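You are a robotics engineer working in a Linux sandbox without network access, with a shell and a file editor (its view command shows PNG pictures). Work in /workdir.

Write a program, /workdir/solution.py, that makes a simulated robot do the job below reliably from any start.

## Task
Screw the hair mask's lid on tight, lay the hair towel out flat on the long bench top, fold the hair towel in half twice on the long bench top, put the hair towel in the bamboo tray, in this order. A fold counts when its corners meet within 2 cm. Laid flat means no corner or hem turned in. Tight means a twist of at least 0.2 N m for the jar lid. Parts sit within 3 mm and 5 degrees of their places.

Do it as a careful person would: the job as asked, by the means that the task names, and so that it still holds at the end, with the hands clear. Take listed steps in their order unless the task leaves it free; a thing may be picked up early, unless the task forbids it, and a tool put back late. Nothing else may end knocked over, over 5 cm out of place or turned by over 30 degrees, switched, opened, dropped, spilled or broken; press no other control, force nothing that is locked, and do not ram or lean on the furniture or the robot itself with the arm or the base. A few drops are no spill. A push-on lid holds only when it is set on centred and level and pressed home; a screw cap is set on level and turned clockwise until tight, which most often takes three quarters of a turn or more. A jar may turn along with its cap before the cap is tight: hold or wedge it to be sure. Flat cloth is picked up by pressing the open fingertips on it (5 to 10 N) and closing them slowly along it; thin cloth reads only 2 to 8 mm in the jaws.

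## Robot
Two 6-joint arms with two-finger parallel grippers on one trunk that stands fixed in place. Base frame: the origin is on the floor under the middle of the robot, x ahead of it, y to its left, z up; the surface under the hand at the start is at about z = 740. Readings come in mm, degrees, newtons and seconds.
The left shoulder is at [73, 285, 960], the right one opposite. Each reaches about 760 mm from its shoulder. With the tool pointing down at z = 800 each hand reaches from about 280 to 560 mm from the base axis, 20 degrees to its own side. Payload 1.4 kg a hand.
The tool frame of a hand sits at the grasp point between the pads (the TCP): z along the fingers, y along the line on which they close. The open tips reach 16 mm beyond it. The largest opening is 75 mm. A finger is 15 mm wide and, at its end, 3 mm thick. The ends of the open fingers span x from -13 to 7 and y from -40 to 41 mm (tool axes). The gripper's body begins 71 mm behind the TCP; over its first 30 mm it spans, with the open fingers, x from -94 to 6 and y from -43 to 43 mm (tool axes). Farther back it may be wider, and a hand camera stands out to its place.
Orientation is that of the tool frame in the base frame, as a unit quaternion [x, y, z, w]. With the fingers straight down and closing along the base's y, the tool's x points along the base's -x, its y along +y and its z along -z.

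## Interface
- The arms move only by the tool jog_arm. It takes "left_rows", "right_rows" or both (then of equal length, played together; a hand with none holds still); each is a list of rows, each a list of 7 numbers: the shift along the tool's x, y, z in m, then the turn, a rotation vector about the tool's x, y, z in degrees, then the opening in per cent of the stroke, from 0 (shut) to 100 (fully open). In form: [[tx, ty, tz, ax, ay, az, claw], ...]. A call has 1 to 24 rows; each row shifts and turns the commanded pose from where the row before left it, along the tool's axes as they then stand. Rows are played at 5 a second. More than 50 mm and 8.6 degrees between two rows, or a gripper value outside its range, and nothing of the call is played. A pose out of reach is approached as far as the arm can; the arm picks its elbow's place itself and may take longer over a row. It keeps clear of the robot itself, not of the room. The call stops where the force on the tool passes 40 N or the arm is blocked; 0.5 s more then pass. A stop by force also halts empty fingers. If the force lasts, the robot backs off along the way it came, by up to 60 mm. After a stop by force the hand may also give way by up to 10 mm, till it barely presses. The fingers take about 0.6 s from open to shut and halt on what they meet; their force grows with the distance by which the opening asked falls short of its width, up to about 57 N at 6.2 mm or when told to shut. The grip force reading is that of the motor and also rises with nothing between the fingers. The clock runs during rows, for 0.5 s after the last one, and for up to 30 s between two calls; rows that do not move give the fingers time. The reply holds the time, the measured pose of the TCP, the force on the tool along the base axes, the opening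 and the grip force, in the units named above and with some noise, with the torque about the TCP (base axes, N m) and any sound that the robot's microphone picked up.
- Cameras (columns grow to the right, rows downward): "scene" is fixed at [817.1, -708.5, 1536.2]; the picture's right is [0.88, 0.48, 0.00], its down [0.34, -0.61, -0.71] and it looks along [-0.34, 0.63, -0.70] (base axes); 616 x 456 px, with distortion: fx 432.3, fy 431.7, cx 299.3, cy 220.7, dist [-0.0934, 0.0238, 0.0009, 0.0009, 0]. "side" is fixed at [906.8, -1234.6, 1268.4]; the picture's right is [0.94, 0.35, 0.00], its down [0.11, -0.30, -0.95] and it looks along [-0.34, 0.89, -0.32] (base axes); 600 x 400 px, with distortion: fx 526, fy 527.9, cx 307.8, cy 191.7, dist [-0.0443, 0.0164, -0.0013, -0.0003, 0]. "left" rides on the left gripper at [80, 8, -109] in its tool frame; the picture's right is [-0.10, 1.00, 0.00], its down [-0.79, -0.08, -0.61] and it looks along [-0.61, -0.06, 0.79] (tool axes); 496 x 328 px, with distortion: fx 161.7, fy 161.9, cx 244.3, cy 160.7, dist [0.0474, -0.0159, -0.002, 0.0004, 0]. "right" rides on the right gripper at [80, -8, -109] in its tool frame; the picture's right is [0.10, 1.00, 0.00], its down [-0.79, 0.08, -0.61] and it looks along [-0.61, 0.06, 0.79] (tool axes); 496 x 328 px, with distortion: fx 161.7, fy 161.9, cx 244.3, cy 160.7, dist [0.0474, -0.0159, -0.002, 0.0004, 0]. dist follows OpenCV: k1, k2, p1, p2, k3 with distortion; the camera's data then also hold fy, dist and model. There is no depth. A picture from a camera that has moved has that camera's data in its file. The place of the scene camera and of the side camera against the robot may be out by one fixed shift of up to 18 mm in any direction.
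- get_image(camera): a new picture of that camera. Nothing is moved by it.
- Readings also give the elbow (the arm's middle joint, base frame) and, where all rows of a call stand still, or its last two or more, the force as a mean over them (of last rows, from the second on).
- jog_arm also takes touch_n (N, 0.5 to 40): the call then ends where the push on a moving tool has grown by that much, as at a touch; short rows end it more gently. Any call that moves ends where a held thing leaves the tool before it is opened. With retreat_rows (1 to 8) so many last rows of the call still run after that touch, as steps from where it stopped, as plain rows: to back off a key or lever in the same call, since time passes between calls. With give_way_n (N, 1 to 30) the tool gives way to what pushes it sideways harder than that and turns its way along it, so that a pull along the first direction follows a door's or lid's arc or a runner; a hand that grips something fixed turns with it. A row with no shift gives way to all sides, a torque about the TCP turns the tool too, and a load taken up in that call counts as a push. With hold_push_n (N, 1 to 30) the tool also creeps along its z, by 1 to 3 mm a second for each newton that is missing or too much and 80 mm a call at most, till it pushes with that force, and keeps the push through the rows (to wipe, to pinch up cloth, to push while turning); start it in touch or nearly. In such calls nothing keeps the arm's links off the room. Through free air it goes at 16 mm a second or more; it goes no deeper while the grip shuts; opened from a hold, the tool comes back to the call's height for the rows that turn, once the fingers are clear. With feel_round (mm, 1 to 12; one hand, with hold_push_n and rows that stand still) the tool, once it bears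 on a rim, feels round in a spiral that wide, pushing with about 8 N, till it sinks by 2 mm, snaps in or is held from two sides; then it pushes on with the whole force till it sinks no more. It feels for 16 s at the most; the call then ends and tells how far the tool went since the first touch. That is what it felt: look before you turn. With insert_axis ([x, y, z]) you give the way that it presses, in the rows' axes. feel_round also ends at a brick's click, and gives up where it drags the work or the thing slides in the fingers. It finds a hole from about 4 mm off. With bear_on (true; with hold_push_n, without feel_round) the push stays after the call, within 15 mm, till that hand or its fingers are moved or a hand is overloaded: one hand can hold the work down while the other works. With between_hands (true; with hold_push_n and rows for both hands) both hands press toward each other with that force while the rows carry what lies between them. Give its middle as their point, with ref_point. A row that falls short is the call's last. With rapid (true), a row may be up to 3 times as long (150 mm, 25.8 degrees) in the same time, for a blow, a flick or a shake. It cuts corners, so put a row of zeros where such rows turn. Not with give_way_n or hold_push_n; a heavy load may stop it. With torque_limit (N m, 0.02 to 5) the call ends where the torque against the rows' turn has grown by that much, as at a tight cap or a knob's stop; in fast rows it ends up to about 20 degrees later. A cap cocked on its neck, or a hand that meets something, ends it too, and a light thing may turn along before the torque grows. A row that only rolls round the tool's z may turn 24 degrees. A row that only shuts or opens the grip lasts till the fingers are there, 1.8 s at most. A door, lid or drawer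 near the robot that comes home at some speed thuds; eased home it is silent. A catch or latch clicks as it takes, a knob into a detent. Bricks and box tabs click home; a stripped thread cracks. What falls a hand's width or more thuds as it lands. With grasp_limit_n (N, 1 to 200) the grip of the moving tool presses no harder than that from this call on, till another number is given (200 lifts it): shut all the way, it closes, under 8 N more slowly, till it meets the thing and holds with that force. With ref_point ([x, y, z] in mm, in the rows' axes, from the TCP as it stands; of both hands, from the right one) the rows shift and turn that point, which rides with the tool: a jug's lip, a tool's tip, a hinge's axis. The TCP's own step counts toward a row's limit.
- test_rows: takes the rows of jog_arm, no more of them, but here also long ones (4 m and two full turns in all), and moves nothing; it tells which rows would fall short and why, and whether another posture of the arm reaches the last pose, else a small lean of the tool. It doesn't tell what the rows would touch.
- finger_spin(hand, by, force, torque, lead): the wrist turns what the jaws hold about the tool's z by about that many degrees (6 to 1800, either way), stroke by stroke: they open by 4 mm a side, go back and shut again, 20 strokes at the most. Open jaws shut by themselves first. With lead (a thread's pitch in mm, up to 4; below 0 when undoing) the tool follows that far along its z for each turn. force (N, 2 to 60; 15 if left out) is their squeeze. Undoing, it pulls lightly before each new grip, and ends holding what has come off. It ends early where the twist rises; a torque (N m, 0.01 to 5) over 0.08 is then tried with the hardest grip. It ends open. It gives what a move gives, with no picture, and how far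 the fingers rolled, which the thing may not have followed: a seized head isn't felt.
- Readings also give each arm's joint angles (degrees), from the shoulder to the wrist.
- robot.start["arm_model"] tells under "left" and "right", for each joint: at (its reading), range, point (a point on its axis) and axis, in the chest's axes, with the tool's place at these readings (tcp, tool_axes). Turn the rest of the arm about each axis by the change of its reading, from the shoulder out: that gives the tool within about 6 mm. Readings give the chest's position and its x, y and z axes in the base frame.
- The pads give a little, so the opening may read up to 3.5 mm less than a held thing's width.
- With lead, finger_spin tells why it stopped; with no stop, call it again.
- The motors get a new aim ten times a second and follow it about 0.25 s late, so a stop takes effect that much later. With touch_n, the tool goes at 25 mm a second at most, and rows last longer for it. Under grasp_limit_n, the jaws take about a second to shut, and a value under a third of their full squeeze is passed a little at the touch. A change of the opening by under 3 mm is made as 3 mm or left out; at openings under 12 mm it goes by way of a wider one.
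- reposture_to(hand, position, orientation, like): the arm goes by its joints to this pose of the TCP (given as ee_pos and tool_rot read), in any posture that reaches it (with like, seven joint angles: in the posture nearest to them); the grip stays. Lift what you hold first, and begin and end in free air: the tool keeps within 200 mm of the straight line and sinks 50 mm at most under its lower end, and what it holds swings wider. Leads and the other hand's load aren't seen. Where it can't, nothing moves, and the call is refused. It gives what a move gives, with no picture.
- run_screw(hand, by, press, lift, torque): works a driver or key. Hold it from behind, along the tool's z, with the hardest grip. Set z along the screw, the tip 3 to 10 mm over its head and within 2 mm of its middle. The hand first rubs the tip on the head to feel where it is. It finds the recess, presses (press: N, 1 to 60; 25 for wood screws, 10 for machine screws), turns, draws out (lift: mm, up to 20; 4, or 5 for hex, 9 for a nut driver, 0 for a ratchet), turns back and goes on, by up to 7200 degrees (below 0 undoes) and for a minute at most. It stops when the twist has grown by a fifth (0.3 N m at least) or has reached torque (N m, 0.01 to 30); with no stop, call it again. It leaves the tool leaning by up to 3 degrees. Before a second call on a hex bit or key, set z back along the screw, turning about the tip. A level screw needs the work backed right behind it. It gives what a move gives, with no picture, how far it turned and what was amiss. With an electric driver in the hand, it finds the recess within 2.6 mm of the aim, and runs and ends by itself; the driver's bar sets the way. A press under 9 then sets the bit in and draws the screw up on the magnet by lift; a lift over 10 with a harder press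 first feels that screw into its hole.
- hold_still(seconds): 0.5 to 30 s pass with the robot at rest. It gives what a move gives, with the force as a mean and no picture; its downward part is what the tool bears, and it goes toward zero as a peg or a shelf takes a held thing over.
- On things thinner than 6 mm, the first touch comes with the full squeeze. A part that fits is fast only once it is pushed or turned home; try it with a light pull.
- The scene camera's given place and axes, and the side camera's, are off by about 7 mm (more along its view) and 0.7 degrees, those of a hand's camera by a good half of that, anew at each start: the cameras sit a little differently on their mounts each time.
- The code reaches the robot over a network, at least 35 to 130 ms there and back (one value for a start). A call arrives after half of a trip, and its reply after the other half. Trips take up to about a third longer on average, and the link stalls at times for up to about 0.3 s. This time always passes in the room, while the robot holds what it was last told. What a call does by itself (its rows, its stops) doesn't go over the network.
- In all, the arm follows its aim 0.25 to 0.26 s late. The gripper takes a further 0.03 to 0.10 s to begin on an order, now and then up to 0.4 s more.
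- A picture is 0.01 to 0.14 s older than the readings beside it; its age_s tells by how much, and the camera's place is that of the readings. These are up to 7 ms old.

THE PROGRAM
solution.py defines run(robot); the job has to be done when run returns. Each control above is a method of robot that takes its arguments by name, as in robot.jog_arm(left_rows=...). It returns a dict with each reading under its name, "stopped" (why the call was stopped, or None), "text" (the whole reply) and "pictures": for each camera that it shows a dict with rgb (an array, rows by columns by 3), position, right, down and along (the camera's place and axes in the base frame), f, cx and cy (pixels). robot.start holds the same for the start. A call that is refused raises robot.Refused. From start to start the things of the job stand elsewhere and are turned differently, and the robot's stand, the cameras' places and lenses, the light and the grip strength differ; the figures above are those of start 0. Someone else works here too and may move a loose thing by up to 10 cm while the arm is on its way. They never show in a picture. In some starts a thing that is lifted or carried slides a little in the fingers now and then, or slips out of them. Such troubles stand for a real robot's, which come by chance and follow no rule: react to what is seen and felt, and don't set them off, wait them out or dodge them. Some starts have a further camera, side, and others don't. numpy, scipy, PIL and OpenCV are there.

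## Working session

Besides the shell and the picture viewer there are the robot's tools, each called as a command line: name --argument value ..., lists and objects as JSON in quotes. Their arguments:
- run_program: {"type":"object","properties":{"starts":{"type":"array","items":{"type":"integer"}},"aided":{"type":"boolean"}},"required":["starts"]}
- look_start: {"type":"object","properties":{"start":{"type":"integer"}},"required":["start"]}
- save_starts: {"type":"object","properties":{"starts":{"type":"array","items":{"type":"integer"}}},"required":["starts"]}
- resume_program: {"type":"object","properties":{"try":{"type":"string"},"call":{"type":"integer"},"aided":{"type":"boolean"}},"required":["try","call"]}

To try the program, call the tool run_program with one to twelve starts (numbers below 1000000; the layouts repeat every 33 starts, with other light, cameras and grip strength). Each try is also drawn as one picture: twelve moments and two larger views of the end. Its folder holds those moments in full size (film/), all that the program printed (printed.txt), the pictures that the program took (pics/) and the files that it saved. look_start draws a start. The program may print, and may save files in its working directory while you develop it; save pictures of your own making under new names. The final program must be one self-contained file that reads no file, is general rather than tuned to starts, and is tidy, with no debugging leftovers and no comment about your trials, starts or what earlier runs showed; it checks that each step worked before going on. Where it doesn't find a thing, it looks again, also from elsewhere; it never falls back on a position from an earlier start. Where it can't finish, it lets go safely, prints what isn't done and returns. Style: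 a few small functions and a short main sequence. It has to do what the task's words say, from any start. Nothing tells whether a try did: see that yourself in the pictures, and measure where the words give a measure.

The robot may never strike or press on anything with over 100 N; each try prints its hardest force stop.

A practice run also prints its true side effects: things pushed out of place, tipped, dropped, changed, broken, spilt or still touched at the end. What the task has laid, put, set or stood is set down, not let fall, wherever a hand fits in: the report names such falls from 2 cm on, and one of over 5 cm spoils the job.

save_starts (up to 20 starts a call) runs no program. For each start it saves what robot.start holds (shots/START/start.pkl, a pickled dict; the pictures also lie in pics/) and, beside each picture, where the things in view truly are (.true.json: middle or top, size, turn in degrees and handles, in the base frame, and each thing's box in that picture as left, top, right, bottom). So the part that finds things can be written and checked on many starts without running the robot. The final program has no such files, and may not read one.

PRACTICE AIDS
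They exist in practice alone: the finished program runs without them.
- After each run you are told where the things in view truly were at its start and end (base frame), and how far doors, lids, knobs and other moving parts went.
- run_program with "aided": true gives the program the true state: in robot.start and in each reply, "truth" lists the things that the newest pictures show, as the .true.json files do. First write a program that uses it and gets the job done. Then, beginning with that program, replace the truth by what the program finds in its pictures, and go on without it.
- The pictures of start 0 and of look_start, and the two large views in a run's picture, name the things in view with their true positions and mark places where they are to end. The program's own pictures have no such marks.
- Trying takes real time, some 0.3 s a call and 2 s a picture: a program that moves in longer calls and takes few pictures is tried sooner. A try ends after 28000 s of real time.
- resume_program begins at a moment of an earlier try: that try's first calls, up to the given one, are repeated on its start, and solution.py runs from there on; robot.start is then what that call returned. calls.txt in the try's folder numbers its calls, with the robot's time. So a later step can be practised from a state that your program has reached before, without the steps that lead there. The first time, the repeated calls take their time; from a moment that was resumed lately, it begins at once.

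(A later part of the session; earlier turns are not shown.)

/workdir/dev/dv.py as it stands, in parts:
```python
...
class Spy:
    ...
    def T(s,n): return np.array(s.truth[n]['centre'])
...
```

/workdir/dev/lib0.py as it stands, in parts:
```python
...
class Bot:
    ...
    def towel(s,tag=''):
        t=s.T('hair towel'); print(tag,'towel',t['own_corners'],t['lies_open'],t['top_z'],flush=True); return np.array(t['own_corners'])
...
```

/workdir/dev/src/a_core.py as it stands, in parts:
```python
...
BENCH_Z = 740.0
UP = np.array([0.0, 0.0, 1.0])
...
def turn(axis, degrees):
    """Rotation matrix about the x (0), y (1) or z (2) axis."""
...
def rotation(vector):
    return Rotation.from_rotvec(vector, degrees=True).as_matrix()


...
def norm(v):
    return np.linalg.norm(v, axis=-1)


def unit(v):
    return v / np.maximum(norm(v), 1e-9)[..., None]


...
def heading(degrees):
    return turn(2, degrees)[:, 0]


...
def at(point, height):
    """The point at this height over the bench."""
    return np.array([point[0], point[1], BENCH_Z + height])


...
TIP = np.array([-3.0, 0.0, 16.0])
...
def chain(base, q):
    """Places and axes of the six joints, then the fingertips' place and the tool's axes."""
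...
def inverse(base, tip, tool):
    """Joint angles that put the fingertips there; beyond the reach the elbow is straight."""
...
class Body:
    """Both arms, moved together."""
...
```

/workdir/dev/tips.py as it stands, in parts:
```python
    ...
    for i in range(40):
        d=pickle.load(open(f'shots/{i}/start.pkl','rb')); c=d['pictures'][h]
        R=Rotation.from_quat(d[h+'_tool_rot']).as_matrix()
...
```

View /tmp/a.png

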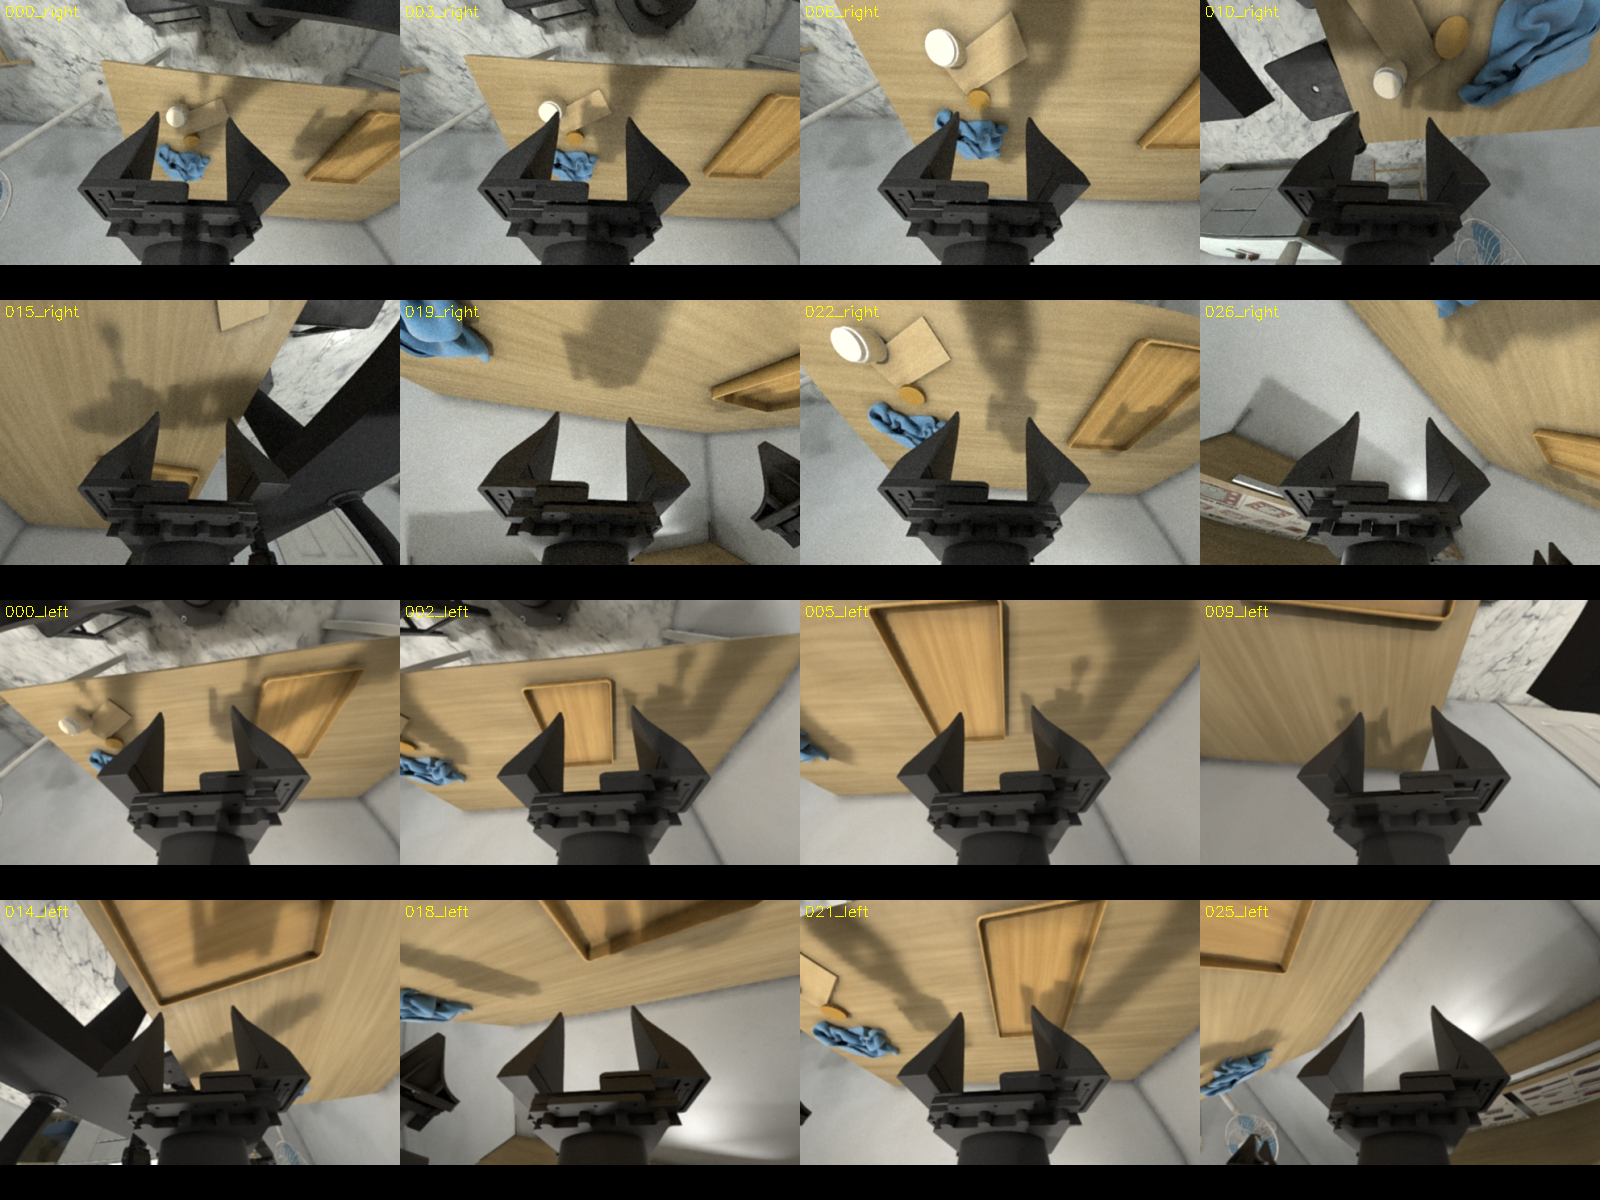

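```bash
cd /workdir; sed -i '/self.mount = np.zeros(6)/d' dev/src/a_core.py; cat > dev/src/b_sight.py <<'E'


# ------------------------------------------------------------------- cameras

class Camera:
    """A camera, fixed in the room or riding on an arm, with the error found in its mount."""

    def __init__(self, name, data, arm=None):
        self.name, self.arm, self.error = name, arm, np.zeros(6)
        self.place, self.axes = given_pose(data)
        if arm:
            tcp, tool = arm.read_pose
            self.place, self.axes = tool.T @ (self.place - tcp) - TIP, tool.T @ self.axes


def given_pose(data):
    return np.array(data['position']), np.array([data['right'], data['down'], data['along']]).T


class Picture:
    def __init__(self, camera, data):
        self.camera = camera
        self.rgb = np.asarray(data['rgb'], np.float32)
        self.focal = np.array([data['f'], data.get('fy', data['f'])])
        self.middle = np.array([data['cx'], data['cy']])
        self.dist = np.array(data.get('dist', np.zeros(5)), float)
        if camera.arm:
            place, axes = given_pose(data)
            tool = axes @ camera.axes.T
            self.q = inverse(camera.arm.base, place - tool @ camera.place, tool)
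        self.locate()

    def locate(self):
        camera, arm = self.camera, self.camera.arm
        tip, tool = chain(arm.base, self.q + arm.offset)[2:] if arm else (0, np.eye(3))
        self.place = tip + tool @ (camera.place + camera.error[:3])
        self.axes = tool @ camera.axes @ rotation(camera.error[3:])

    def distorted(self, xy):
        k1, k2, p1, p2 = self.dist[:4]
        square = (xy ** 2).sum(-1, keepdims=True)
        return (xy * (1 + k1 * square + k2 * square ** 2) + [p2, p1] * (square + 2 * xy ** 2)
                + 2 * np.array([p1, p2]) * xy.prod(-1, keepdims=True))

    def pixels(self, points):
        """Where points show; those out of view come far outside the picture."""
        local = (points - self.place) @ self.axes
        xy = local[..., :2] / np.maximum(local[..., 2:], 1e-3)
        return np.where(norm(xy)[..., None] < 1.85, self.distorted(xy) * self.focal, -1e4) + self.middle

    def local_rays(self, pixels):
        xy = seen = (pixels - self.middle) / self.focal
        for _ in range(6):
            xy = xy + seen - self.distorted(xy)
        return unit(np.concatenate([xy, np.ones_like(xy[..., :1])], -1))

    def rays(self, pixels):
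        return self.local_rays(pixels) @ self.axes.T

    def on_level(self, pixels, height):
        rays = self.rays(pixels)
        return self.place + rays * (BENCH_Z + height - self.place[2]) / np.minimum(rays[..., 2:], -1e-3)

    def colours(self, pixels):
        """The colours at these pixels, NaN outside the picture."""
        rows, columns = pixels[..., 1], pixels[..., 0]
        return np.stack([map_coordinates(plane, [rows, columns], order=1, cval=np.nan)
                         for plane in self.rgb.transpose(2, 0, 1)], -1)

    def edges(self, points, outward, feature, reach):
        """Near each point, the pixel where the feature falls most steeply, going outward.

        Returns these pixels, the outward directions in the picture and how far it falls.
        """
        pixels = self.pixels(points)
        along = unit(self.pixels(points + np.cross(UP, outward)) - pixels)
        normal = along[:, ::-1] * [1, -1]
        normal *= np.sign((normal * (self.pixels(points + outward) - pixels)).sum(1))[:, None]
        steps = np.arange(-reach - 1.5, reach + 1.6, 0.5)
        line = pixels[:, None] + steps[:, None] * normal[:, None]
        profile = feature(sum(self.colours(line + k * along[:, None]) for k in (-1, 0, 1)) / 3)
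        fall = np.nan_to_num(profile[:, :-4] - profile[:, 4:])
        best = fall[:, 1:-1].argmax(1)
        before, peak, after = (fall[np.arange(len(best)), best + k] for k in range(3))
        shift = steps[best + 3] + (after - before) / np.maximum(8 * peak - 4 * (before + after), 1e-9)
        clear = (np.maximum(before, after) <= peak) & (np.minimum(before, after) > 0)
        return pixels + shift[:, None] * normal, normal, np.where(clear, peak, 0)


def warmth(rgb):
    """Above 0 for wood, about 0 for grey, well below 0 for the towel."""
    return (rgb[..., 0] - rgb[..., 2]) / (rgb.sum(-1) + 30)


def grid(centre, half, step, height=0.0):
    """Points of a square on a level; the first index runs along x and the second along y."""
    steps = np.arange(-(half // step), half // step + 1) * step
    return at(centre, height) + np.stack(np.meshgrid(steps, steps, [0], indexing='ij'), -1)[:, :, 0]


class Box:
    """A level rectangle; its first side runs along its heading."""

    def __init__(self, centre, yaw, size, height=0.0):
        self.centre, self.yaw, self.size = at(centre, height), yaw, np.array(size, float)
        self.axes = turn(2, yaw)[:, :2]

    def point(self, local):
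        return self.centre + np.asarray(local) @ self.axes.T

    def outside(self, points):
        """How far points lie outside it; below 0 inside."""
        beyond = abs((points - self.centre) @ self.axes) - self.size / 2
        return norm(np.maximum(beyond, 0)) + np.minimum(beyond.max(-1), 0)

    def outline(self, count):
        """So many points along each side, and the outward direction at each."""
        shares = np.linspace(-1, 1, count + 2)[1:-1, None]
        sides = np.array([[1, 0], [0, 1], [-1, 0], [0, -1]])
        points = np.concatenate([side + shares * side[::-1] for side in sides]) * self.size / 2
        return self.point(points), np.repeat(sides, count, 0) @ self.axes.T


# --------------------------------------------------------------- calibration

BENCH_SIZE = 800.0, 1390.0
JOINT_DOUBT = np.array([1.5, 2.0, 2.0, 3.0, 3.0, 3.0])
HAND_CAMERA_DOUBT = np.array([2.5, 2.5, 2.5, 0.3, 0.3, 0.3])
ROOM_CAMERA_DOUBT = np.array([15.0, 15.0, 15.0, 0.6, 0.6, 0.6])


def rough_bench(pictures):
    """The rectangle of the bench's size that best covers what looks like wood."""
    points = grid([400, 100], 1600, 16)
    seen = np.array([p.colours(p.pixels(points)) for p in pictures])
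    bright = np.nan_to_num(seen.mean(-1)) > 60
    wood = np.where(bright, np.clip(warmth(seen) / 0.05 - 1.3, -1, 1), 0)
    wood = (wood.sum(0) / np.maximum(bright.sum(0), 1)).astype(np.float32)
    best = -np.inf, None
    for yaw in range(-90, 90, 2):
        outside = Box([0, 0], yaw, BENCH_SIZE).outside(grid([0, 0], 900, 16))
        kernel = -np.sign(outside) * (abs(outside) < 80)
        score = cv2.filter2D(wood, -1, kernel.astype(np.float32), borderType=cv2.BORDER_CONSTANT)
        if score.max() > best[0]:
            best = score.max(), Box(points.reshape(-1, 3)[score.argmax()], yaw, BENCH_SIZE)
    return best[1]


def bench_edges(picture, bench, reach):
    """Rays (camera axes) to the edges of the bench top, with each one's place on the outline."""
    points, outward = bench.outline(70)
    pixels, normal, fall = picture.edges(points, outward, warmth, reach)
    inner, outer = (picture.colours(pixels + k * normal) for k in (-3, 3))
    good = ((fall > 0.02) & (warmth(inner) > 0.07) & (warmth(outer) < 0.6 * warmth(inner))
            & (warmth(outer) > -0.1) & (outer.sum(-1) > 0.5 * inner.sum(-1))
            & (((points - picture.place) * outward).sum(1) > 0))
    return np.flatnonzero(good), picture.local_rays(pixels[good])


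def calibrate(pictures):
    """Fit the bench, the joints' offsets and the cameras' mounts to the bench's edges."""
    cameras = list(dict.fromkeys(picture.camera for picture in pictures))
    arms = [camera.arm for camera in cameras if camera.arm]
    doubt = np.concatenate([JOINT_DOUBT] * len(arms) + [
        HAND_CAMERA_DOUBT if camera.arm else ROOM_CAMERA_DOUBT for camera in cameras])
    rough = rough_bench(pictures)

    def assume(x):
        errors = iter((x[3:] * doubt).reshape(-1, 6))
        for arm in arms:
            arm.offset = next(errors)
        for camera in cameras:
            camera.error = next(errors)
        for picture in pictures:
            picture.locate()
        return Box(rough.centre[:2] + 10 * x[:2], rough.yaw + x[2], BENCH_SIZE)

    def misfit(x, found, slack):
        points, outward = assume(x).outline(70)
        misses = [x[3:]]
        for picture, (index, rays) in zip(pictures, found):
            planes = unit(np.cross(points[index] - picture.place, np.cross(UP, outward[index])))
            miss = (planes @ picture.axes * rays).sum(1) * picture.focal[0] / slack
            misses.append(EDGE_WEIGHT * miss / np.sqrt(1 + abs(miss)))
        return np.concatenate(misses)

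    x = np.zeros(3 + len(doubt))
    for reach in (24, 14, 7, 4, 3):
        bench = assume(x)
        found = [bench_edges(picture, bench, reach) for picture in pictures]
        x = least_squares(misfit, x, args=(found, reach / 8), max_nfev=6).x
    return assume(x)
EDGE_WEIGHT=0.3
E
cat > dev/cal.py <<'E'
import sys; sys.path.insert(0,'/workdir/dev')
import dv; from dv import *
class FR:
    def __init__(s,start): s.start=start
def load(f):
    D=pickle.load(open(f,'rb')); b=Body(FR(D['start'])); st=D['start']['pictures']
    cams={n:Camera(n,st[n],getattr(b,n,None)) for n in st}
    pics=[Picture(cams[n],st[n]) for n in st]+[Picture(cams[n],d) for n,d in D['out']]
    return D,b,cams,pics
if __name__=='__main__':
  for f in sorted(glob.glob('/workdir/runs/016*/cal.pkl')):
    D,b,cams,pics=load(f); t=time.time(); r=rough_bench(pics); t1=time.time()-t; B=calibrate(pics); T=D['truth']['long bench top']
    print(f[-16:-8],'%.1f %.1f'%(t1,time.time()-t),'rough',r.centre[:2]-T['top'][:2],r.yaw,'fit',B.centre[:2]-T['top'][:2],'%.2f'%B.yaw,'L',b.left.offset,cams['left'].error,'R',b.right.offset,cams['right'].error)
E
python3 dev/cal.py
```

```text
_start10 0.5 3.7 rough [15. -6.] 44 fit [-20.3  -3.5] 45.05 L [-0.2  0.3 -0.   2.8  0.8 -1.8] [ 0.2 -1.8 -3.8 -0.2 -0.3 -0.2] R [-0.2 -0.   1.6  1.8  1.5 -1.2] [ 4.2  2.4 -7.1 -0.3  0.4  0.2]
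_start14 0.4 3.7 rough [-11. -19.] -2 fit [-10.1  -4.4] 0.05 L [ 0.1  0.5 -0.5  1.2 -0.2  2.3] [ 4.1  3.7 -2.8 -0.4  0.  -0.1] R [-0.7  0.3 -0.7  0.8  1.4  0.5] [ 1.5  0.4 -1.9 -0.3  0.1  0.1]
_start17 0.4 3.7 rough [-23. -15.] -2 fit [-4.7 -8.1] -0.55 L [-0.7  0.   0.1 -1.4 -0.3  3. ] [ 0.7  1.1 -0.8 -0.4 -0.2 -0.2] R [-0.4  0.1  1.  -1.7 -0.6 -0.7] [ 1.1 -0.7  1.2 -0.1 -0.2 -0.1]
6_start2 0.4 3.7 rough [ 3. -3.] 2 fit [-12.8   2.7] 0.25 L [ 0.9  1.2 -1.   2.7 -2.1 -1.5] [ 0.2  0.1  1.6 -0.5  0.1  0.1] R [-0.5 -0.4 -0.3  1.1  1.4 -0.6] [ 3.1  0.6 -4.4 -0.   0.  -0. ]
_start20 0.4 3.8 rough [-13.  -3.] 2 fit [-19.5 -13.1] -0.50 L [-1.1 -1.1  0.6  0.5  0.3 -1.3] [-1.3  6.   1.8 -0.5  0.7  0.3] R [ 0.7  0.6  0.1  3.2 -3.5  0.9] [-1.9  1.9  0.6 -0.3  0.1  0. ]
_start26 0.5 3.9 rough [-11. -19.] -2 fit [ 2.2 -2.4] -0.19 L [-1.2 -0.3  0.7 -3.3  2.  -2. ] [-2.5  3.5  3.3 -0.3  0.2  0. ] R [-0.5 -0.4 -0.3 -1.3  1.3  3.5] [ 1.5  1.6 -2.2 -0.6 -0.1 -0.2]
6_start6 0.5 3.9 rough [  5. -33.] -2 fit [-20.5  -2. ] -0.30 L [-1.3  0.2  1.   1.6  1.7  3.3] [ 0.9  1.8  0.6 -0.2 -0.1 -0.2] R [-1.3 -0.1  1.2  2.6  2.7  1.4] [ 3.1  1.5 -1.3 -0.1  0.1 -0. ]
6_start7 0.5 4.0 rough [-13.  -1.] 2 fit [ -7.8 -12.2] -0.70 L [-0.8 -0.6  0.7 -0.8 -0.4 -1.6] [-2.3  1.7 -0.2 -0.6  0.1  0. ] R [-0.5  0.3  0.3  1.  -1.  -0.6] [ 0.7  2.4 -1.4 -0.5  0.3  0.2]
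```

```bash
cd /workdir; cat > /tmp/t.py <<'E'
import sys,json; sys.path.insert(0,'/workdir/dev')
from cal import *
acc={}
for i in range(40):
    d=pickle.load(open(f'shots/{i}/start.pkl','rb')); T=[t for c in('scene','side','left','right') for t in json.load(open(f'shots/{i}/pics/000_{c}.true.json'))['things'] if t['name']=='long bench top'][0]
    B=Box(T['top'],T['yaw']+90,BENCH_SIZE)
    for n in('scene','side'):
        p=Picture(Camera(n,d['pictures'][n]),d['pictures'][n])
        pts,out=B.outline(70); px,nm,fall=p.edges(pts,out,warmth,12); inner,outer=(p.colours(px+k*nm) for k in(-3,3))
        good=(fall>.02)&(warmth(inner)>.07)&(warmth(outer)<.6*warmth(inner))&(outer.sum(-1)>.5*inner.sum(-1))
        e=((p.on_level(px,0)-pts)*out).sum(1); ins=((pts-p.place)*out).sum(1)>0
        for k in range(4):
            s=slice(70*k,70*k+70)
            if good[s].sum()>10: acc.setdefault((n,k,bool(ins[s][0])),[]).append(np.median(e[s][good[s]]))
for k in sorted(acc): print(k,len(acc[k]),'%.1f +- %.1f'%(np.median(acc[k]),np.std(acc[k])/len(acc[k])**.5))
D,b,cams,pics=load('runs/016_start6/cal.pkl')
ims=[pics[k].rgb for k in (13,12)]
cv2.imwrite('/tmp/a.png',np.vstack([cv2.resize(i[90:170,150:400,::-1]*1.3,None,fx=6,fy=6,interpolation=cv2.INTER_NEAREST) for i in ims]))
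print(pics[13].rgb[125:160,245].astype(int).T)
E
python3 /tmp/t.py
```

```text
('scene', 0, True) 35 4.7 +- 2.4
('scene', 1, True) 29 6.6 +- 4.4
('scene', 2, False) 2 -1.5 +- 5.3
('scene', 2, True) 38 6.1 +- 1.9
('scene', 3, False) 25 9.2 +- 1.9
('scene', 3, True) 13 3.1 +- 4.7
('side', 0, True) 32 1.2 +- 2.6
('side', 1, True) 38 -14.1 +- 6.3
('side', 2, False) 16 5.2 +- 1.6
('side', 2, True) 19 5.3 +- 2.7
('side', 3, False) 15 17.8 +- 3.4
('side', 3, True) 1 4.2 +- 0.0
[[144 150 153 149 145 144 141 143 146 146 147 144 139 136 141 142 136 134 135 131 137 142 141 139 134 130 128 125 122 119 124 129 130 136 145]
 [128 135 136 134 130 128 125 125 128 130 129 128 125 122 127 127 119 118 119 116 121 128 126 124 119 116 117 118 118 118 124 129 130 136 145]
 [100 105 109 106 103 103  98 100 103 104 104 103  98  94 100 100  95  93  93  91  99 103 102 100  95  92 100 110 118 123 130 133 133 139 149]]/workdir/dev/src/b_sight.py:42: RuntimeWarning: overflow encountered in square
  return (xy * (1 + k1 * square + k2 * square ** 2) + [p2, p1] * (square + 2 * xy ** 2)
/workdir/dev/src/b_sight.py:42: RuntimeWarning: invalid value encountered in add
  return (xy * (1 + k1 * square + k2 * square ** 2) + [p2, p1] * (square + 2 * xy ** 2)
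/workdir/dev/src/b_sight.py:42: RuntimeWarning: overflow encountered in multiply
  return (xy * (1 + k1 * square + k2 * square ** 2) + [p2, p1] * (square + 2 * xy ** 2)
/workdir/dev/src/b_sight.py:41: RuntimeWarning: overflow encountered in square
  square = (xy ** 2).sum(-1, keepdims=True)
numpy/_core/_methods.py:55: RuntimeWarning: overflow encountered in reduce
  return umr_prod(a, axis, dtype, out, keepdims, initial, where)
[ WARN:0@0.743] global loadsave.cpp:1063 imwrite_ Unsupported depth image for selected encoder is fallbacked to CV_8U.
```

View /tmp/a.png

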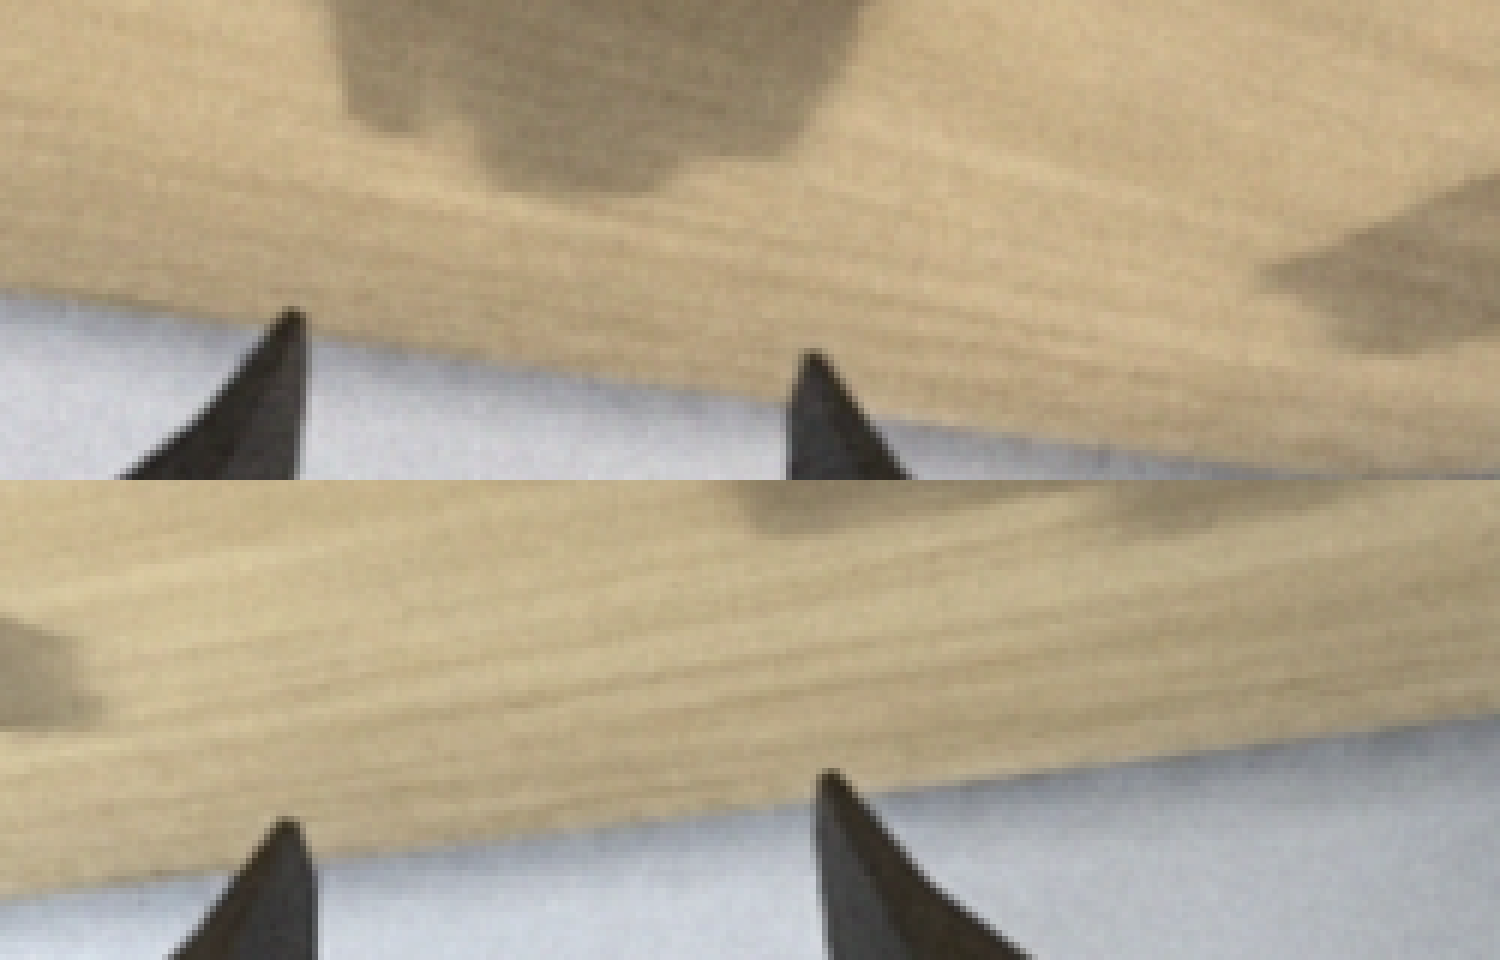

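```bash
cd /workdir; cat > /tmp/t.py <<'E'
import sys,json; sys.path.insert(0,'/workdir/dev')
from cal import *
rows=[]
for f in sorted(glob.glob('runs/016*/cal.pkl')):
    D,b,cams,pics=load(f); calibrate(pics); pickle.dump((D['truth'],b,cams,pics),open(f[:-7]+'fit.pkl','wb')); row=[]
    for n in('hair mask jar','jar lid'):
        c=np.array(D['truth'][n]['centre']); vs=[]
        for p in pics:
            u=p.pixels(c)
            if p.camera.arm and 30<u[0]<466 and 25<u[1]<125: vs.append((norm(p.place-c),p,u))
        vs.sort(key=lambda v:v[0])
        for k in range(4):
            if k<len(vs):
                d,p,u=vs[k]; s=200/(161*110/d); im=cv2.warpAffine(p.rgb[...,::-1],np.array([[s,0,100-s*u[0]],[0,s,100-s*u[1]]]),(200,200),flags=cv2.INTER_CUBIC)
            else: im=np.zeros((200,200,3))
            row.append(im)
    rows.append(np.hstack(row))
cv2.imwrite('/tmp/a.png',np.vstack(rows).clip(0,255).astype(np.uint8))
E
python3 /tmp/t.py
```

```text
(no output)
```

View /tmp/a.png

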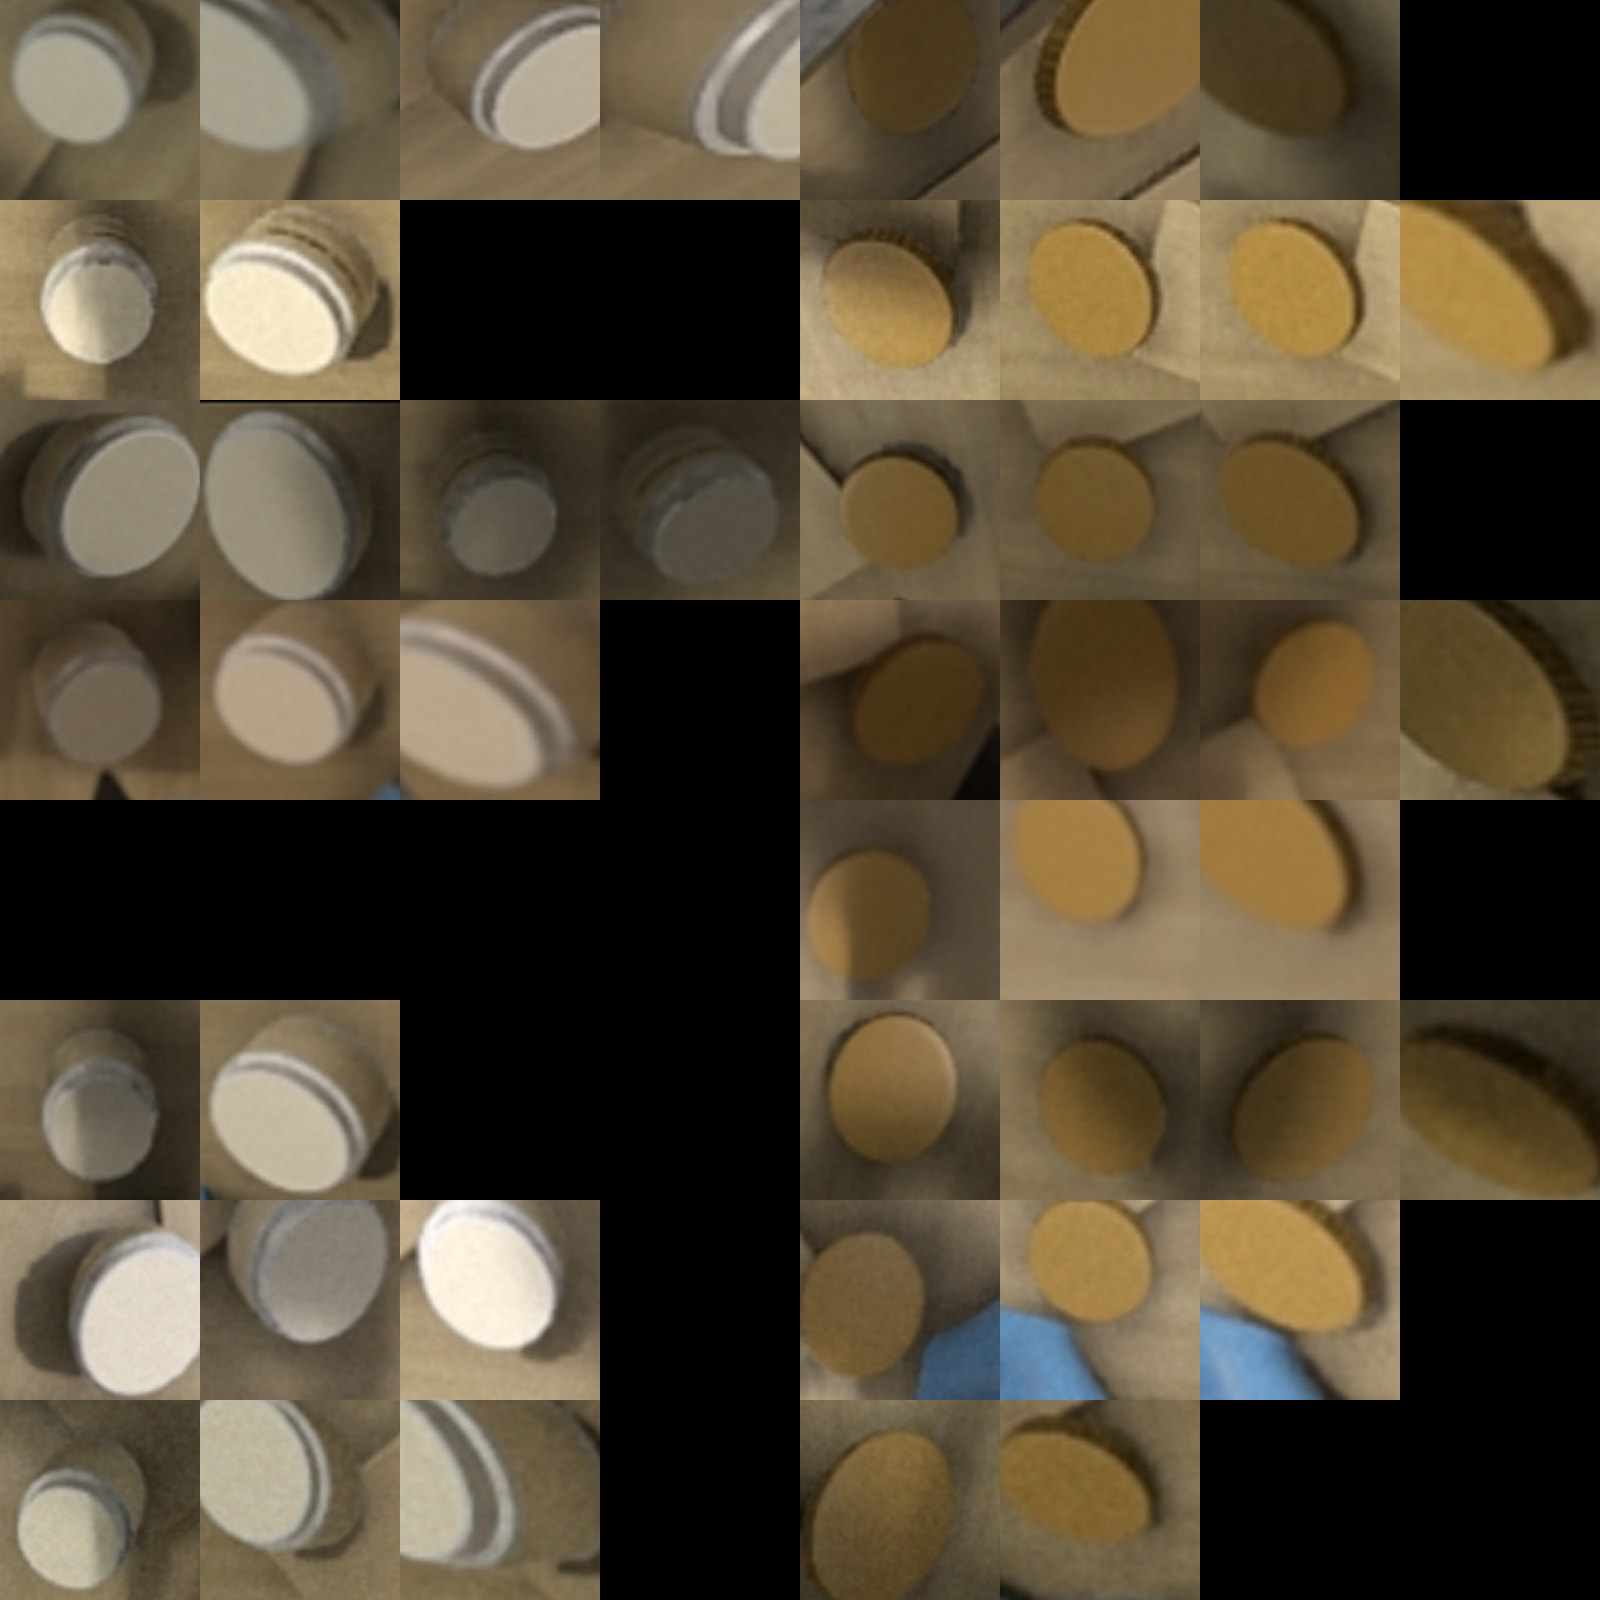

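```bash
cd /workdir; cat > /tmp/t.py <<'E'
import sys,json; sys.path.insert(0,'/workdir/dev')
from cal import *
def edges(p,pixels,normal,feature,reach):
        along=normal[:,::-1]*[1,-1]
        steps = np.arange(-reach - 1.5, reach + 1.6, 0.5)
        line = pixels[:, None] + steps[:, None] * normal[:, None]
        profile = feature(sum(p.colours(line + k * along[:, None]) for k in (-1, 0, 1)) / 3)
        fall = np.nan_to_num(profile[:, :-4] - profile[:, 4:])
        best = fall[:, 1:-1].argmax(1)
        before, peak, after = (fall[np.arange(len(best)), best + k] for k in range(3))
        shift = steps[best + 3] + (after - before) / np.maximum(8 * peak - 4 * (before + after), 1e-9)
        clear = (np.maximum(before, after) <= peak) & (np.minimum(before, after) > 0)
        return pixels + shift[:, None] * normal, np.where(clear, peak, 0)
A=np.radians(np.arange(0,360,10)); CS=np.c_[np.cos(A),np.sin(A)]
def sil(p,c,rings):
    P=np.concatenate([c+np.c_[r*CS,np.full(36,h)] for r,h in rings]); u=p.pixels(P); n=CS[::2]
    return P[(u@n.T).argmax(0)],n
def meas(p,T,reach):
    out=[]
    B=Box(T['long bench top']['top'],T['long bench top']['yaw']+90,BENCH_SIZE); pts,o=B.outline(70)
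    px,nm,fall=p.edges(pts,o,warmth,reach); inner,outer=(p.colours(px+k*nm) for k in(-3,3))
    g=(fall>.02)&(warmth(inner)>.07)&(warmth(outer)<.6*warmth(inner))&(warmth(outer)>-.1)&(outer.sum(-1)>.5*inner.sum(-1))&(((pts-p.place)*o).sum(1)>0)
    out.append(np.c_[pts,px,nm,np.repeat(range(4),70)][g])
    for k,(n,rings,f) in enumerate([('jar lid',[(29,7),(29,-7)],warmth),('hair mask jar',[(25,28),(28,16),(28,12)],lambda c:-warmth(c))]):
        P,nm=sil(p,np.array(T[n]['centre']),rings); px,fall=edges(p,p.pixels(P),nm,f,min(reach,10)); inner,outer=(p.colours(px+j*nm) for j in(-2,2))
        g=(fall>.02)&(np.minimum(warmth(inner),warmth(outer))>-.04)&(warmth(outer if k else inner)>.07)&(outer.sum(-1)>.4*inner.sum(-1))&(inner.sum(-1)>.4*outer.sum(-1))
        if g.sum()>12: out.append(np.c_[P,px,nm,np.full(18,4+k)][g])
    return np.concatenate(out)
res=lambda p,m:((p.pixels(m[:,:3])-m[:,3:5])*m[:,5:7]).sum(1)
if __name__=='__main__':
 for f in sorted(glob.glob('runs/016*/fit.pkl')):
  T,b,cams,pics=pickle.load(open(f,'rb'))
  for a in b.arms:
    cam=cams[a.name]; ps=[p for p in pics if p.camera is cam]; old=a.offset.copy()
    def assume(x):
        a.offset=x[:6]*JOINT_DOUBT; cam.error=x[6:12]*HAND_CAMERA_DOUBT
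        for p in ps: p.locate()
    x=np.r_[a.offset/JOINT_DOUBT,cam.error/HAND_CAMERA_DOUBT]
    for reach in(14,10,7,4,3):
        assume(x); M=[meas(p,T,reach) for p in ps]
        def fn(x):
            assume(x); r=np.concatenate([res(p,m) for p,m in zip(ps,M)])/(reach/8); return np.r_[x,.3*r/np.sqrt(1+abs(r))]
        x=least_squares(fn,x,max_nfev=8).x
    assume(x); r=np.concatenate([res(p,m) for p,m in zip(ps,M)]); k=np.concatenate(M)[:,7]
    tips=[chain(a.base,p.q+a.offset)[2]-chain(a.base,p.q)[2] for p in ps]
    print(f[14:-8],a.name[0],a.offset,cam.error,'res %.2f'%np.median(abs(r)),np.array([np.median(r[k==j]) if (k==j).any() else 9 for j in range(6)]),'tip',np.mean(tips,0),np.std(tips,0))
E
sed -i 's|        xy = local\[..., :2\] / np.maximum(local\[..., 2:\], 1e-3)|        xy = local[..., :2] / np.maximum(local[..., 2:], 0.1 * norm(local)[..., None])|' dev/src/b_sight.py; python3 /tmp/t.py 2>&1 | grep -v -i warn; cp /tmp/t.py dev/t_truthfit.py
```

```text
10 l [ 0.4  2.4 -2.5  2.7  0.9 -2. ] [-1.7 -1.3 -5.2 -0.1 -0.3 -0.2] res 0.52 [ 0.1 -0.2 -0.3 -0.1  0.2 -0. ] tip [-0.1  6.6 -4.1] [2.5 1.2 4.3]
10 r [-0.6  1.8 -0.3  1.7  1.5 -0.7] [-1.6  2.2 -6.9 -0.6  0.4  0.2] res 0.29 [-0.   9.   9.  -0.1  0.2  0.2] tip [ -5.9  -0.1 -10.9] [2.  2.7 5.2]
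14 l [ 0.5  1.6 -2.2  1.9 -0.2  2.3] [ 3.6  0.4 -1.2 -0.6  0.1  0. ] res 0.34 [ 0.1  0.  -1.8  0.1  1.8 -0. ] tip [ 1.9  1.6 -0.9] [1.  1.4 2.5]
14 r [-0.5  0.8 -0.7  0.1  1.5  0.5] [ 2.  -0.1 -0.7 -0.5  0.  -0. ] res 0.57 [ 0.1 -0.2 -1.7 -0.4  0.2 -0.1] tip [ 2.5  1.3 -1.8] [0.6 1.  1.1]
17 l [-0.   0.3 -0.2 -1.4 -0.1  2.9] [ 1.3  1.7 -0.7 -0.5 -0.2 -0.3] res 0.29 [-0.   0.  -0.4  0.2  9.   9. ] tip [ 6.1 -2.1 -0.3] [1.5 2.3 1.8]
17 r [ 0.2 -0.4  1.3 -1.7 -0.4 -0.7] [ 4.  -0.7  5.9 -0.4 -0.2 -0.2] res 0.51 [ 0.2 -0.7 -1.6 -0.2  0.5 -0. ] tip [ 1.3 -0.  -2.6] [0.9 0.7 1.5]
2 l [ 0.9  1.8 -1.3  2.6 -2.1 -2. ] [-4.1  2.8  3.  -1.1  0.2  0. ] res 0.28 [ 0.2 -0.1 -1.5 -0.  -0.2  9. ] tip [-4.9  1.7 -6.5] [2.1 3.1 5. ]
2 r [-0.7  0.5 -1.1  0.9  1.3 -0.6] [ 3.2  0.4 -4.2 -0.2 -0.  -0. ] res 0.57 [ 0.  -0.1 -1.9 -0.5  0.5 -0. ] tip [ 1.2 -0.4  1.8] [0.6 1.1 0.8]
20 l [-0.3  1.1 -1.1 -0.3  0.6 -1.3] [ 0.2  1.5  6.  -1.4  0.7  0.5] res 0.41 [ 0.2 -0.  -0.4 -0.   0.7  9. ] tip [ 5.3 -0.1 -1.9] [0.9 2.  1.3]
20 r [ 1.8  3.7 -1.1  0.5 -3.4  0.7] [-1.8 -0.4 -0.9 -0.2  0.1  0.1] res 0.40 [ 0.2 -0.3  0.1 -0.5  0.2 -0.4] tip [  1.1   0.4 -17.5] [2.9 3.  5.8]
26 l [-1.3 -0.8  1.2 -3.2  2.1 -2. ] [-0.4  3.7  5.2 -0.4  0.2  0. ] res 0.45 [ 0.1 -0.1  1.1 -0.1  0.6  0.3] tip [ 6.8 -2.4  1.5] [2.2 3.6 4.7]
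26 r [-0.5 -0.9  0.1 -1.   1.4  3.5] [ 1.7  1.4  0.2 -0.8 -0.2 -0.3] res 0.43 [-0.  -0.  -1.1 -0.   0.1 -0.2] tip [ 3.8 -0.2  5.7] [1.2 1.6 3.1]
6 l [-0.6  1.7 -0.2  1.2  1.6  3.1] [ 0.3  0.1  2.3 -0.8  0.  -0. ] res 0.46 [ 0.2 -0.4 -4.7  0.   9.   0.6] tip [ -4.3   0.4 -10.6] [1.7 1.8 4.2]
6 r [-1.3  1.4  0.   2.1  2.8  1.7] [-0.1  1.7 -1.  -0.6 -0.1 -0.1] res 0.68 [ 0.1 -0.4 -3.4 -0.6 -0.8  0.1] tip [-8.   0.1 -9.6] [2.8 5.2 5.6]
7 l [ 0.1  0.4 -0.6 -0.4 -0.3 -1.7] [-1.9  0.4  0.1 -0.8  0.1  0.1] res 0.36 [-0.1  0.1 -0.2  0.1  0.5  0.4] tip [ 4.1 -0.2  0.6] [0.8 1.5 1.3]
7 r [ 0.6  1.9 -0.8  0.  -1.  -0.8] [ 2.6  2.4 -2.4 -0.4  0.3  0.1] res 0.59 [ 0.2 -0.4 -1.  -0.1  0.6 -0.2] tip [ 2.5  1.4 -8.2] [1.4 1.6 2.7]
```

```bash
cd /workdir; sed -i 's/BENCH_SIZE = 800.0, 1390.0/BENCH_SIZE = 810.0, 1400.0/' dev/src/b_sight.py; python3 dev/t_truthfit.py 2>&1 | grep -v -i warn; python3 dev/cal.py | cut -c1-70
```

```text
10 l [ 0.5  2.2 -3.   3.3  0.9 -2. ] [-0.3 -1.2 -5.2 -0.1 -0.3 -0.2] res 0.56 [ 0.2 -0.3  1.1  0.   0.2 -0.2] tip [-0.1  7.1 -1. ] [2.7 1.3 4.2]
10 r [-0.8  1.9 -1.2  2.5  1.5 -0.6] [ 0.1  1.2 -6.5 -0.6  0.4  0.3] res 0.24 [-0.1  9.   9.   0.   0.1 -0. ] tip [-5.  -1.5 -7.6] [1.9 2.5 5.3]
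14 l [ 0.4  1.6 -2.4  2.  -0.1  2.2] [ 4.7  3.7 -1.8 -0.6  0.1 -0.1] res 0.32 [ 0.1  0.  -0.7  0.1  1.2  0.4] tip [2.1 1.4 0. ] [1.  1.3 2.3]
14 r [-0.6  0.9 -1.8  1.2  1.4  0.4] [ 2.8  0.6 -1.  -0.4  0.1  0. ] res 0.47 [ 0.1 -0.3 -0.7 -0.1 -0.  -0.2] tip [3.  0.3 2.9] [0.8 1.2 1.2]
17 l [ 0.1  0.4 -1.1 -0.4 -0.1  2.9] [ 1.7  1.8 -0.9 -0.5 -0.2 -0.3] res 0.26 [ 0.   0.  -0.1  0.   9.   9. ] tip [ 6.4 -1.5  3.3] [1.3 2.3 1.5]
17 r [ 0.2 -0.3  0.5 -1.1 -0.5 -0.7] [ 4.8 -1.3  4.8 -0.3 -0.2 -0.1] res 0.51 [ 0.2 -0.9 -0.5 -0.   0.1 -0.3] tip [ 2.2 -0.2 -0.1] [0.7 1.  1.4]
2 l [ 0.9  1.8 -1.7  2.9 -2.1 -2. ] [-2.1  4.9  2.5 -1.1  0.1 -0.1] res 0.28 [ 0.3 -0.1 -1.  -0.  -0.2  9. ] tip [-4.5  1.3 -4.7] [2.1 2.9 4.9]
2 r [-0.8  0.7 -1.9  1.5  1.2 -0.6] [ 3.7 -0.2 -5.6 -0.2 -0.   0. ] res 0.46 [-0.1 -0.1 -0.   0.1  0.  -0.3] tip [ 2.1 -1.2  4. ] [1.  1.2 0.9]
20 l [-0.2  0.7 -1.3  0.4  0.6 -1.4] [ 1.2  3.4  6.  -1.3  0.7  0.4] res 0.39 [ 0.2 -0.  -0.2 -0.1  0.3  9. ] tip [3.9 0.5 1.6] [0.9 1.4 1. ]
20 r [ 1.7  3.4 -2.   1.9 -3.6  0.8] [-1.8  0.7 -0.7 -0.3  0.2  0.1] res 0.45 [ 0.2 -0.3  0.3 -0.6  0.1 -0.2] tip [  0.2  -0.7 -11.9] [2.4 3.  5.9]
26 l [-1.3 -0.4  0.4 -2.8  2.2 -1.9] [ 1.9  3.3  5.5 -0.5  0.1  0. ] res 0.41 [ 0.   0.1 -0.3  0.   0.7  0.6] tip [ 8.9 -3.   2.8] [2.3 4.3 4.9]
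26 r [-0.6 -0.5 -1.3  0.1  1.3  3.5] [ 3.3  2.2 -0.6 -0.8 -0.1 -0.2] res 0.43 [-0.1  0.1 -0.1  0.1  0.  -0.4] tip [ 5.3 -1.1  9.6] [1.6 1.8 2.9]
6 l [-0.7  2.1 -1.3  1.8  1.7  3.2] [ 2.  -0.2  1.9 -0.7 -0.  -0. ] res 0.47 [ 0.3 -0.3 -1.4 -0.   9.   9. ] tip [-2.1 -0.2 -8.6] [1.5 1.5 4.1]
6 r [-1.3  1.9 -1.1  2.8  2.7  1.7] [ 1.6  0.7 -2.  -0.5 -0.  -0.1] res 0.59 [ 0.1 -0.3 -2.1 -0.4  0.3 -0.1] tip [-5.9 -0.6 -7.5] [2.6 4.4 5.7]
7 l [ 0.1 -0.1 -0.7  0.2 -0.3 -1.8] [-1.3  2.4  0.3 -0.7  0.1 -0. ] res 0.34 [-0.   0.   0.2  0.   0.6 -0.1] tip [2.4 0.4 4.1] [0.9 0.9 1.1]
7 r [ 0.4  1.6 -1.4  1.2 -1.  -0.7] [ 1.6  3.2 -1.8 -0.6  0.3  0.1] res 0.54 [ 0.1 -0.2 -1.  -0.1  0.7 -0.5] tip [ 0.8 -0.4 -4. ] [0.9 0.8 2.8]
_start10 0.5 3.7 rough [15. 10.] 44 fit [-20.6  -5. ] 45.28 L [-0.3  0
_start14 0.5 3.8 rough [  5. -19.] 0 fit [-5.9 -2.5] 0.03 L [ 0.2  0.8
_start17 0.5 3.7 rough [ -7. -15.] 0 fit [-2.4 -7. ] -0.51 L [-0.5  0.
6_start2 0.4 3.6 rough [ 3. -3.] 0 fit [-8.1  6.5] 0.26 L [ 1.2  1.6 -
_start20 0.4 3.6 rough [ 3. -3.] 0 fit [-15.2 -11.5] -0.54 L [-1.  -1.
_start26 0.4 3.6 rough [-11. -19.] 0 fit [ 6.1 -0.1] -0.18 L [-1.   0.
6_start6 0.4 3.5 rough [  5. -33.] -2 fit [-16.    0.4] -0.25 L [-1.  
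6_start7 0.4 3.5 rough [ 3. -1.] 0 fit [ -2.1 -11.2] -0.70 L [-0.7 -0.
```

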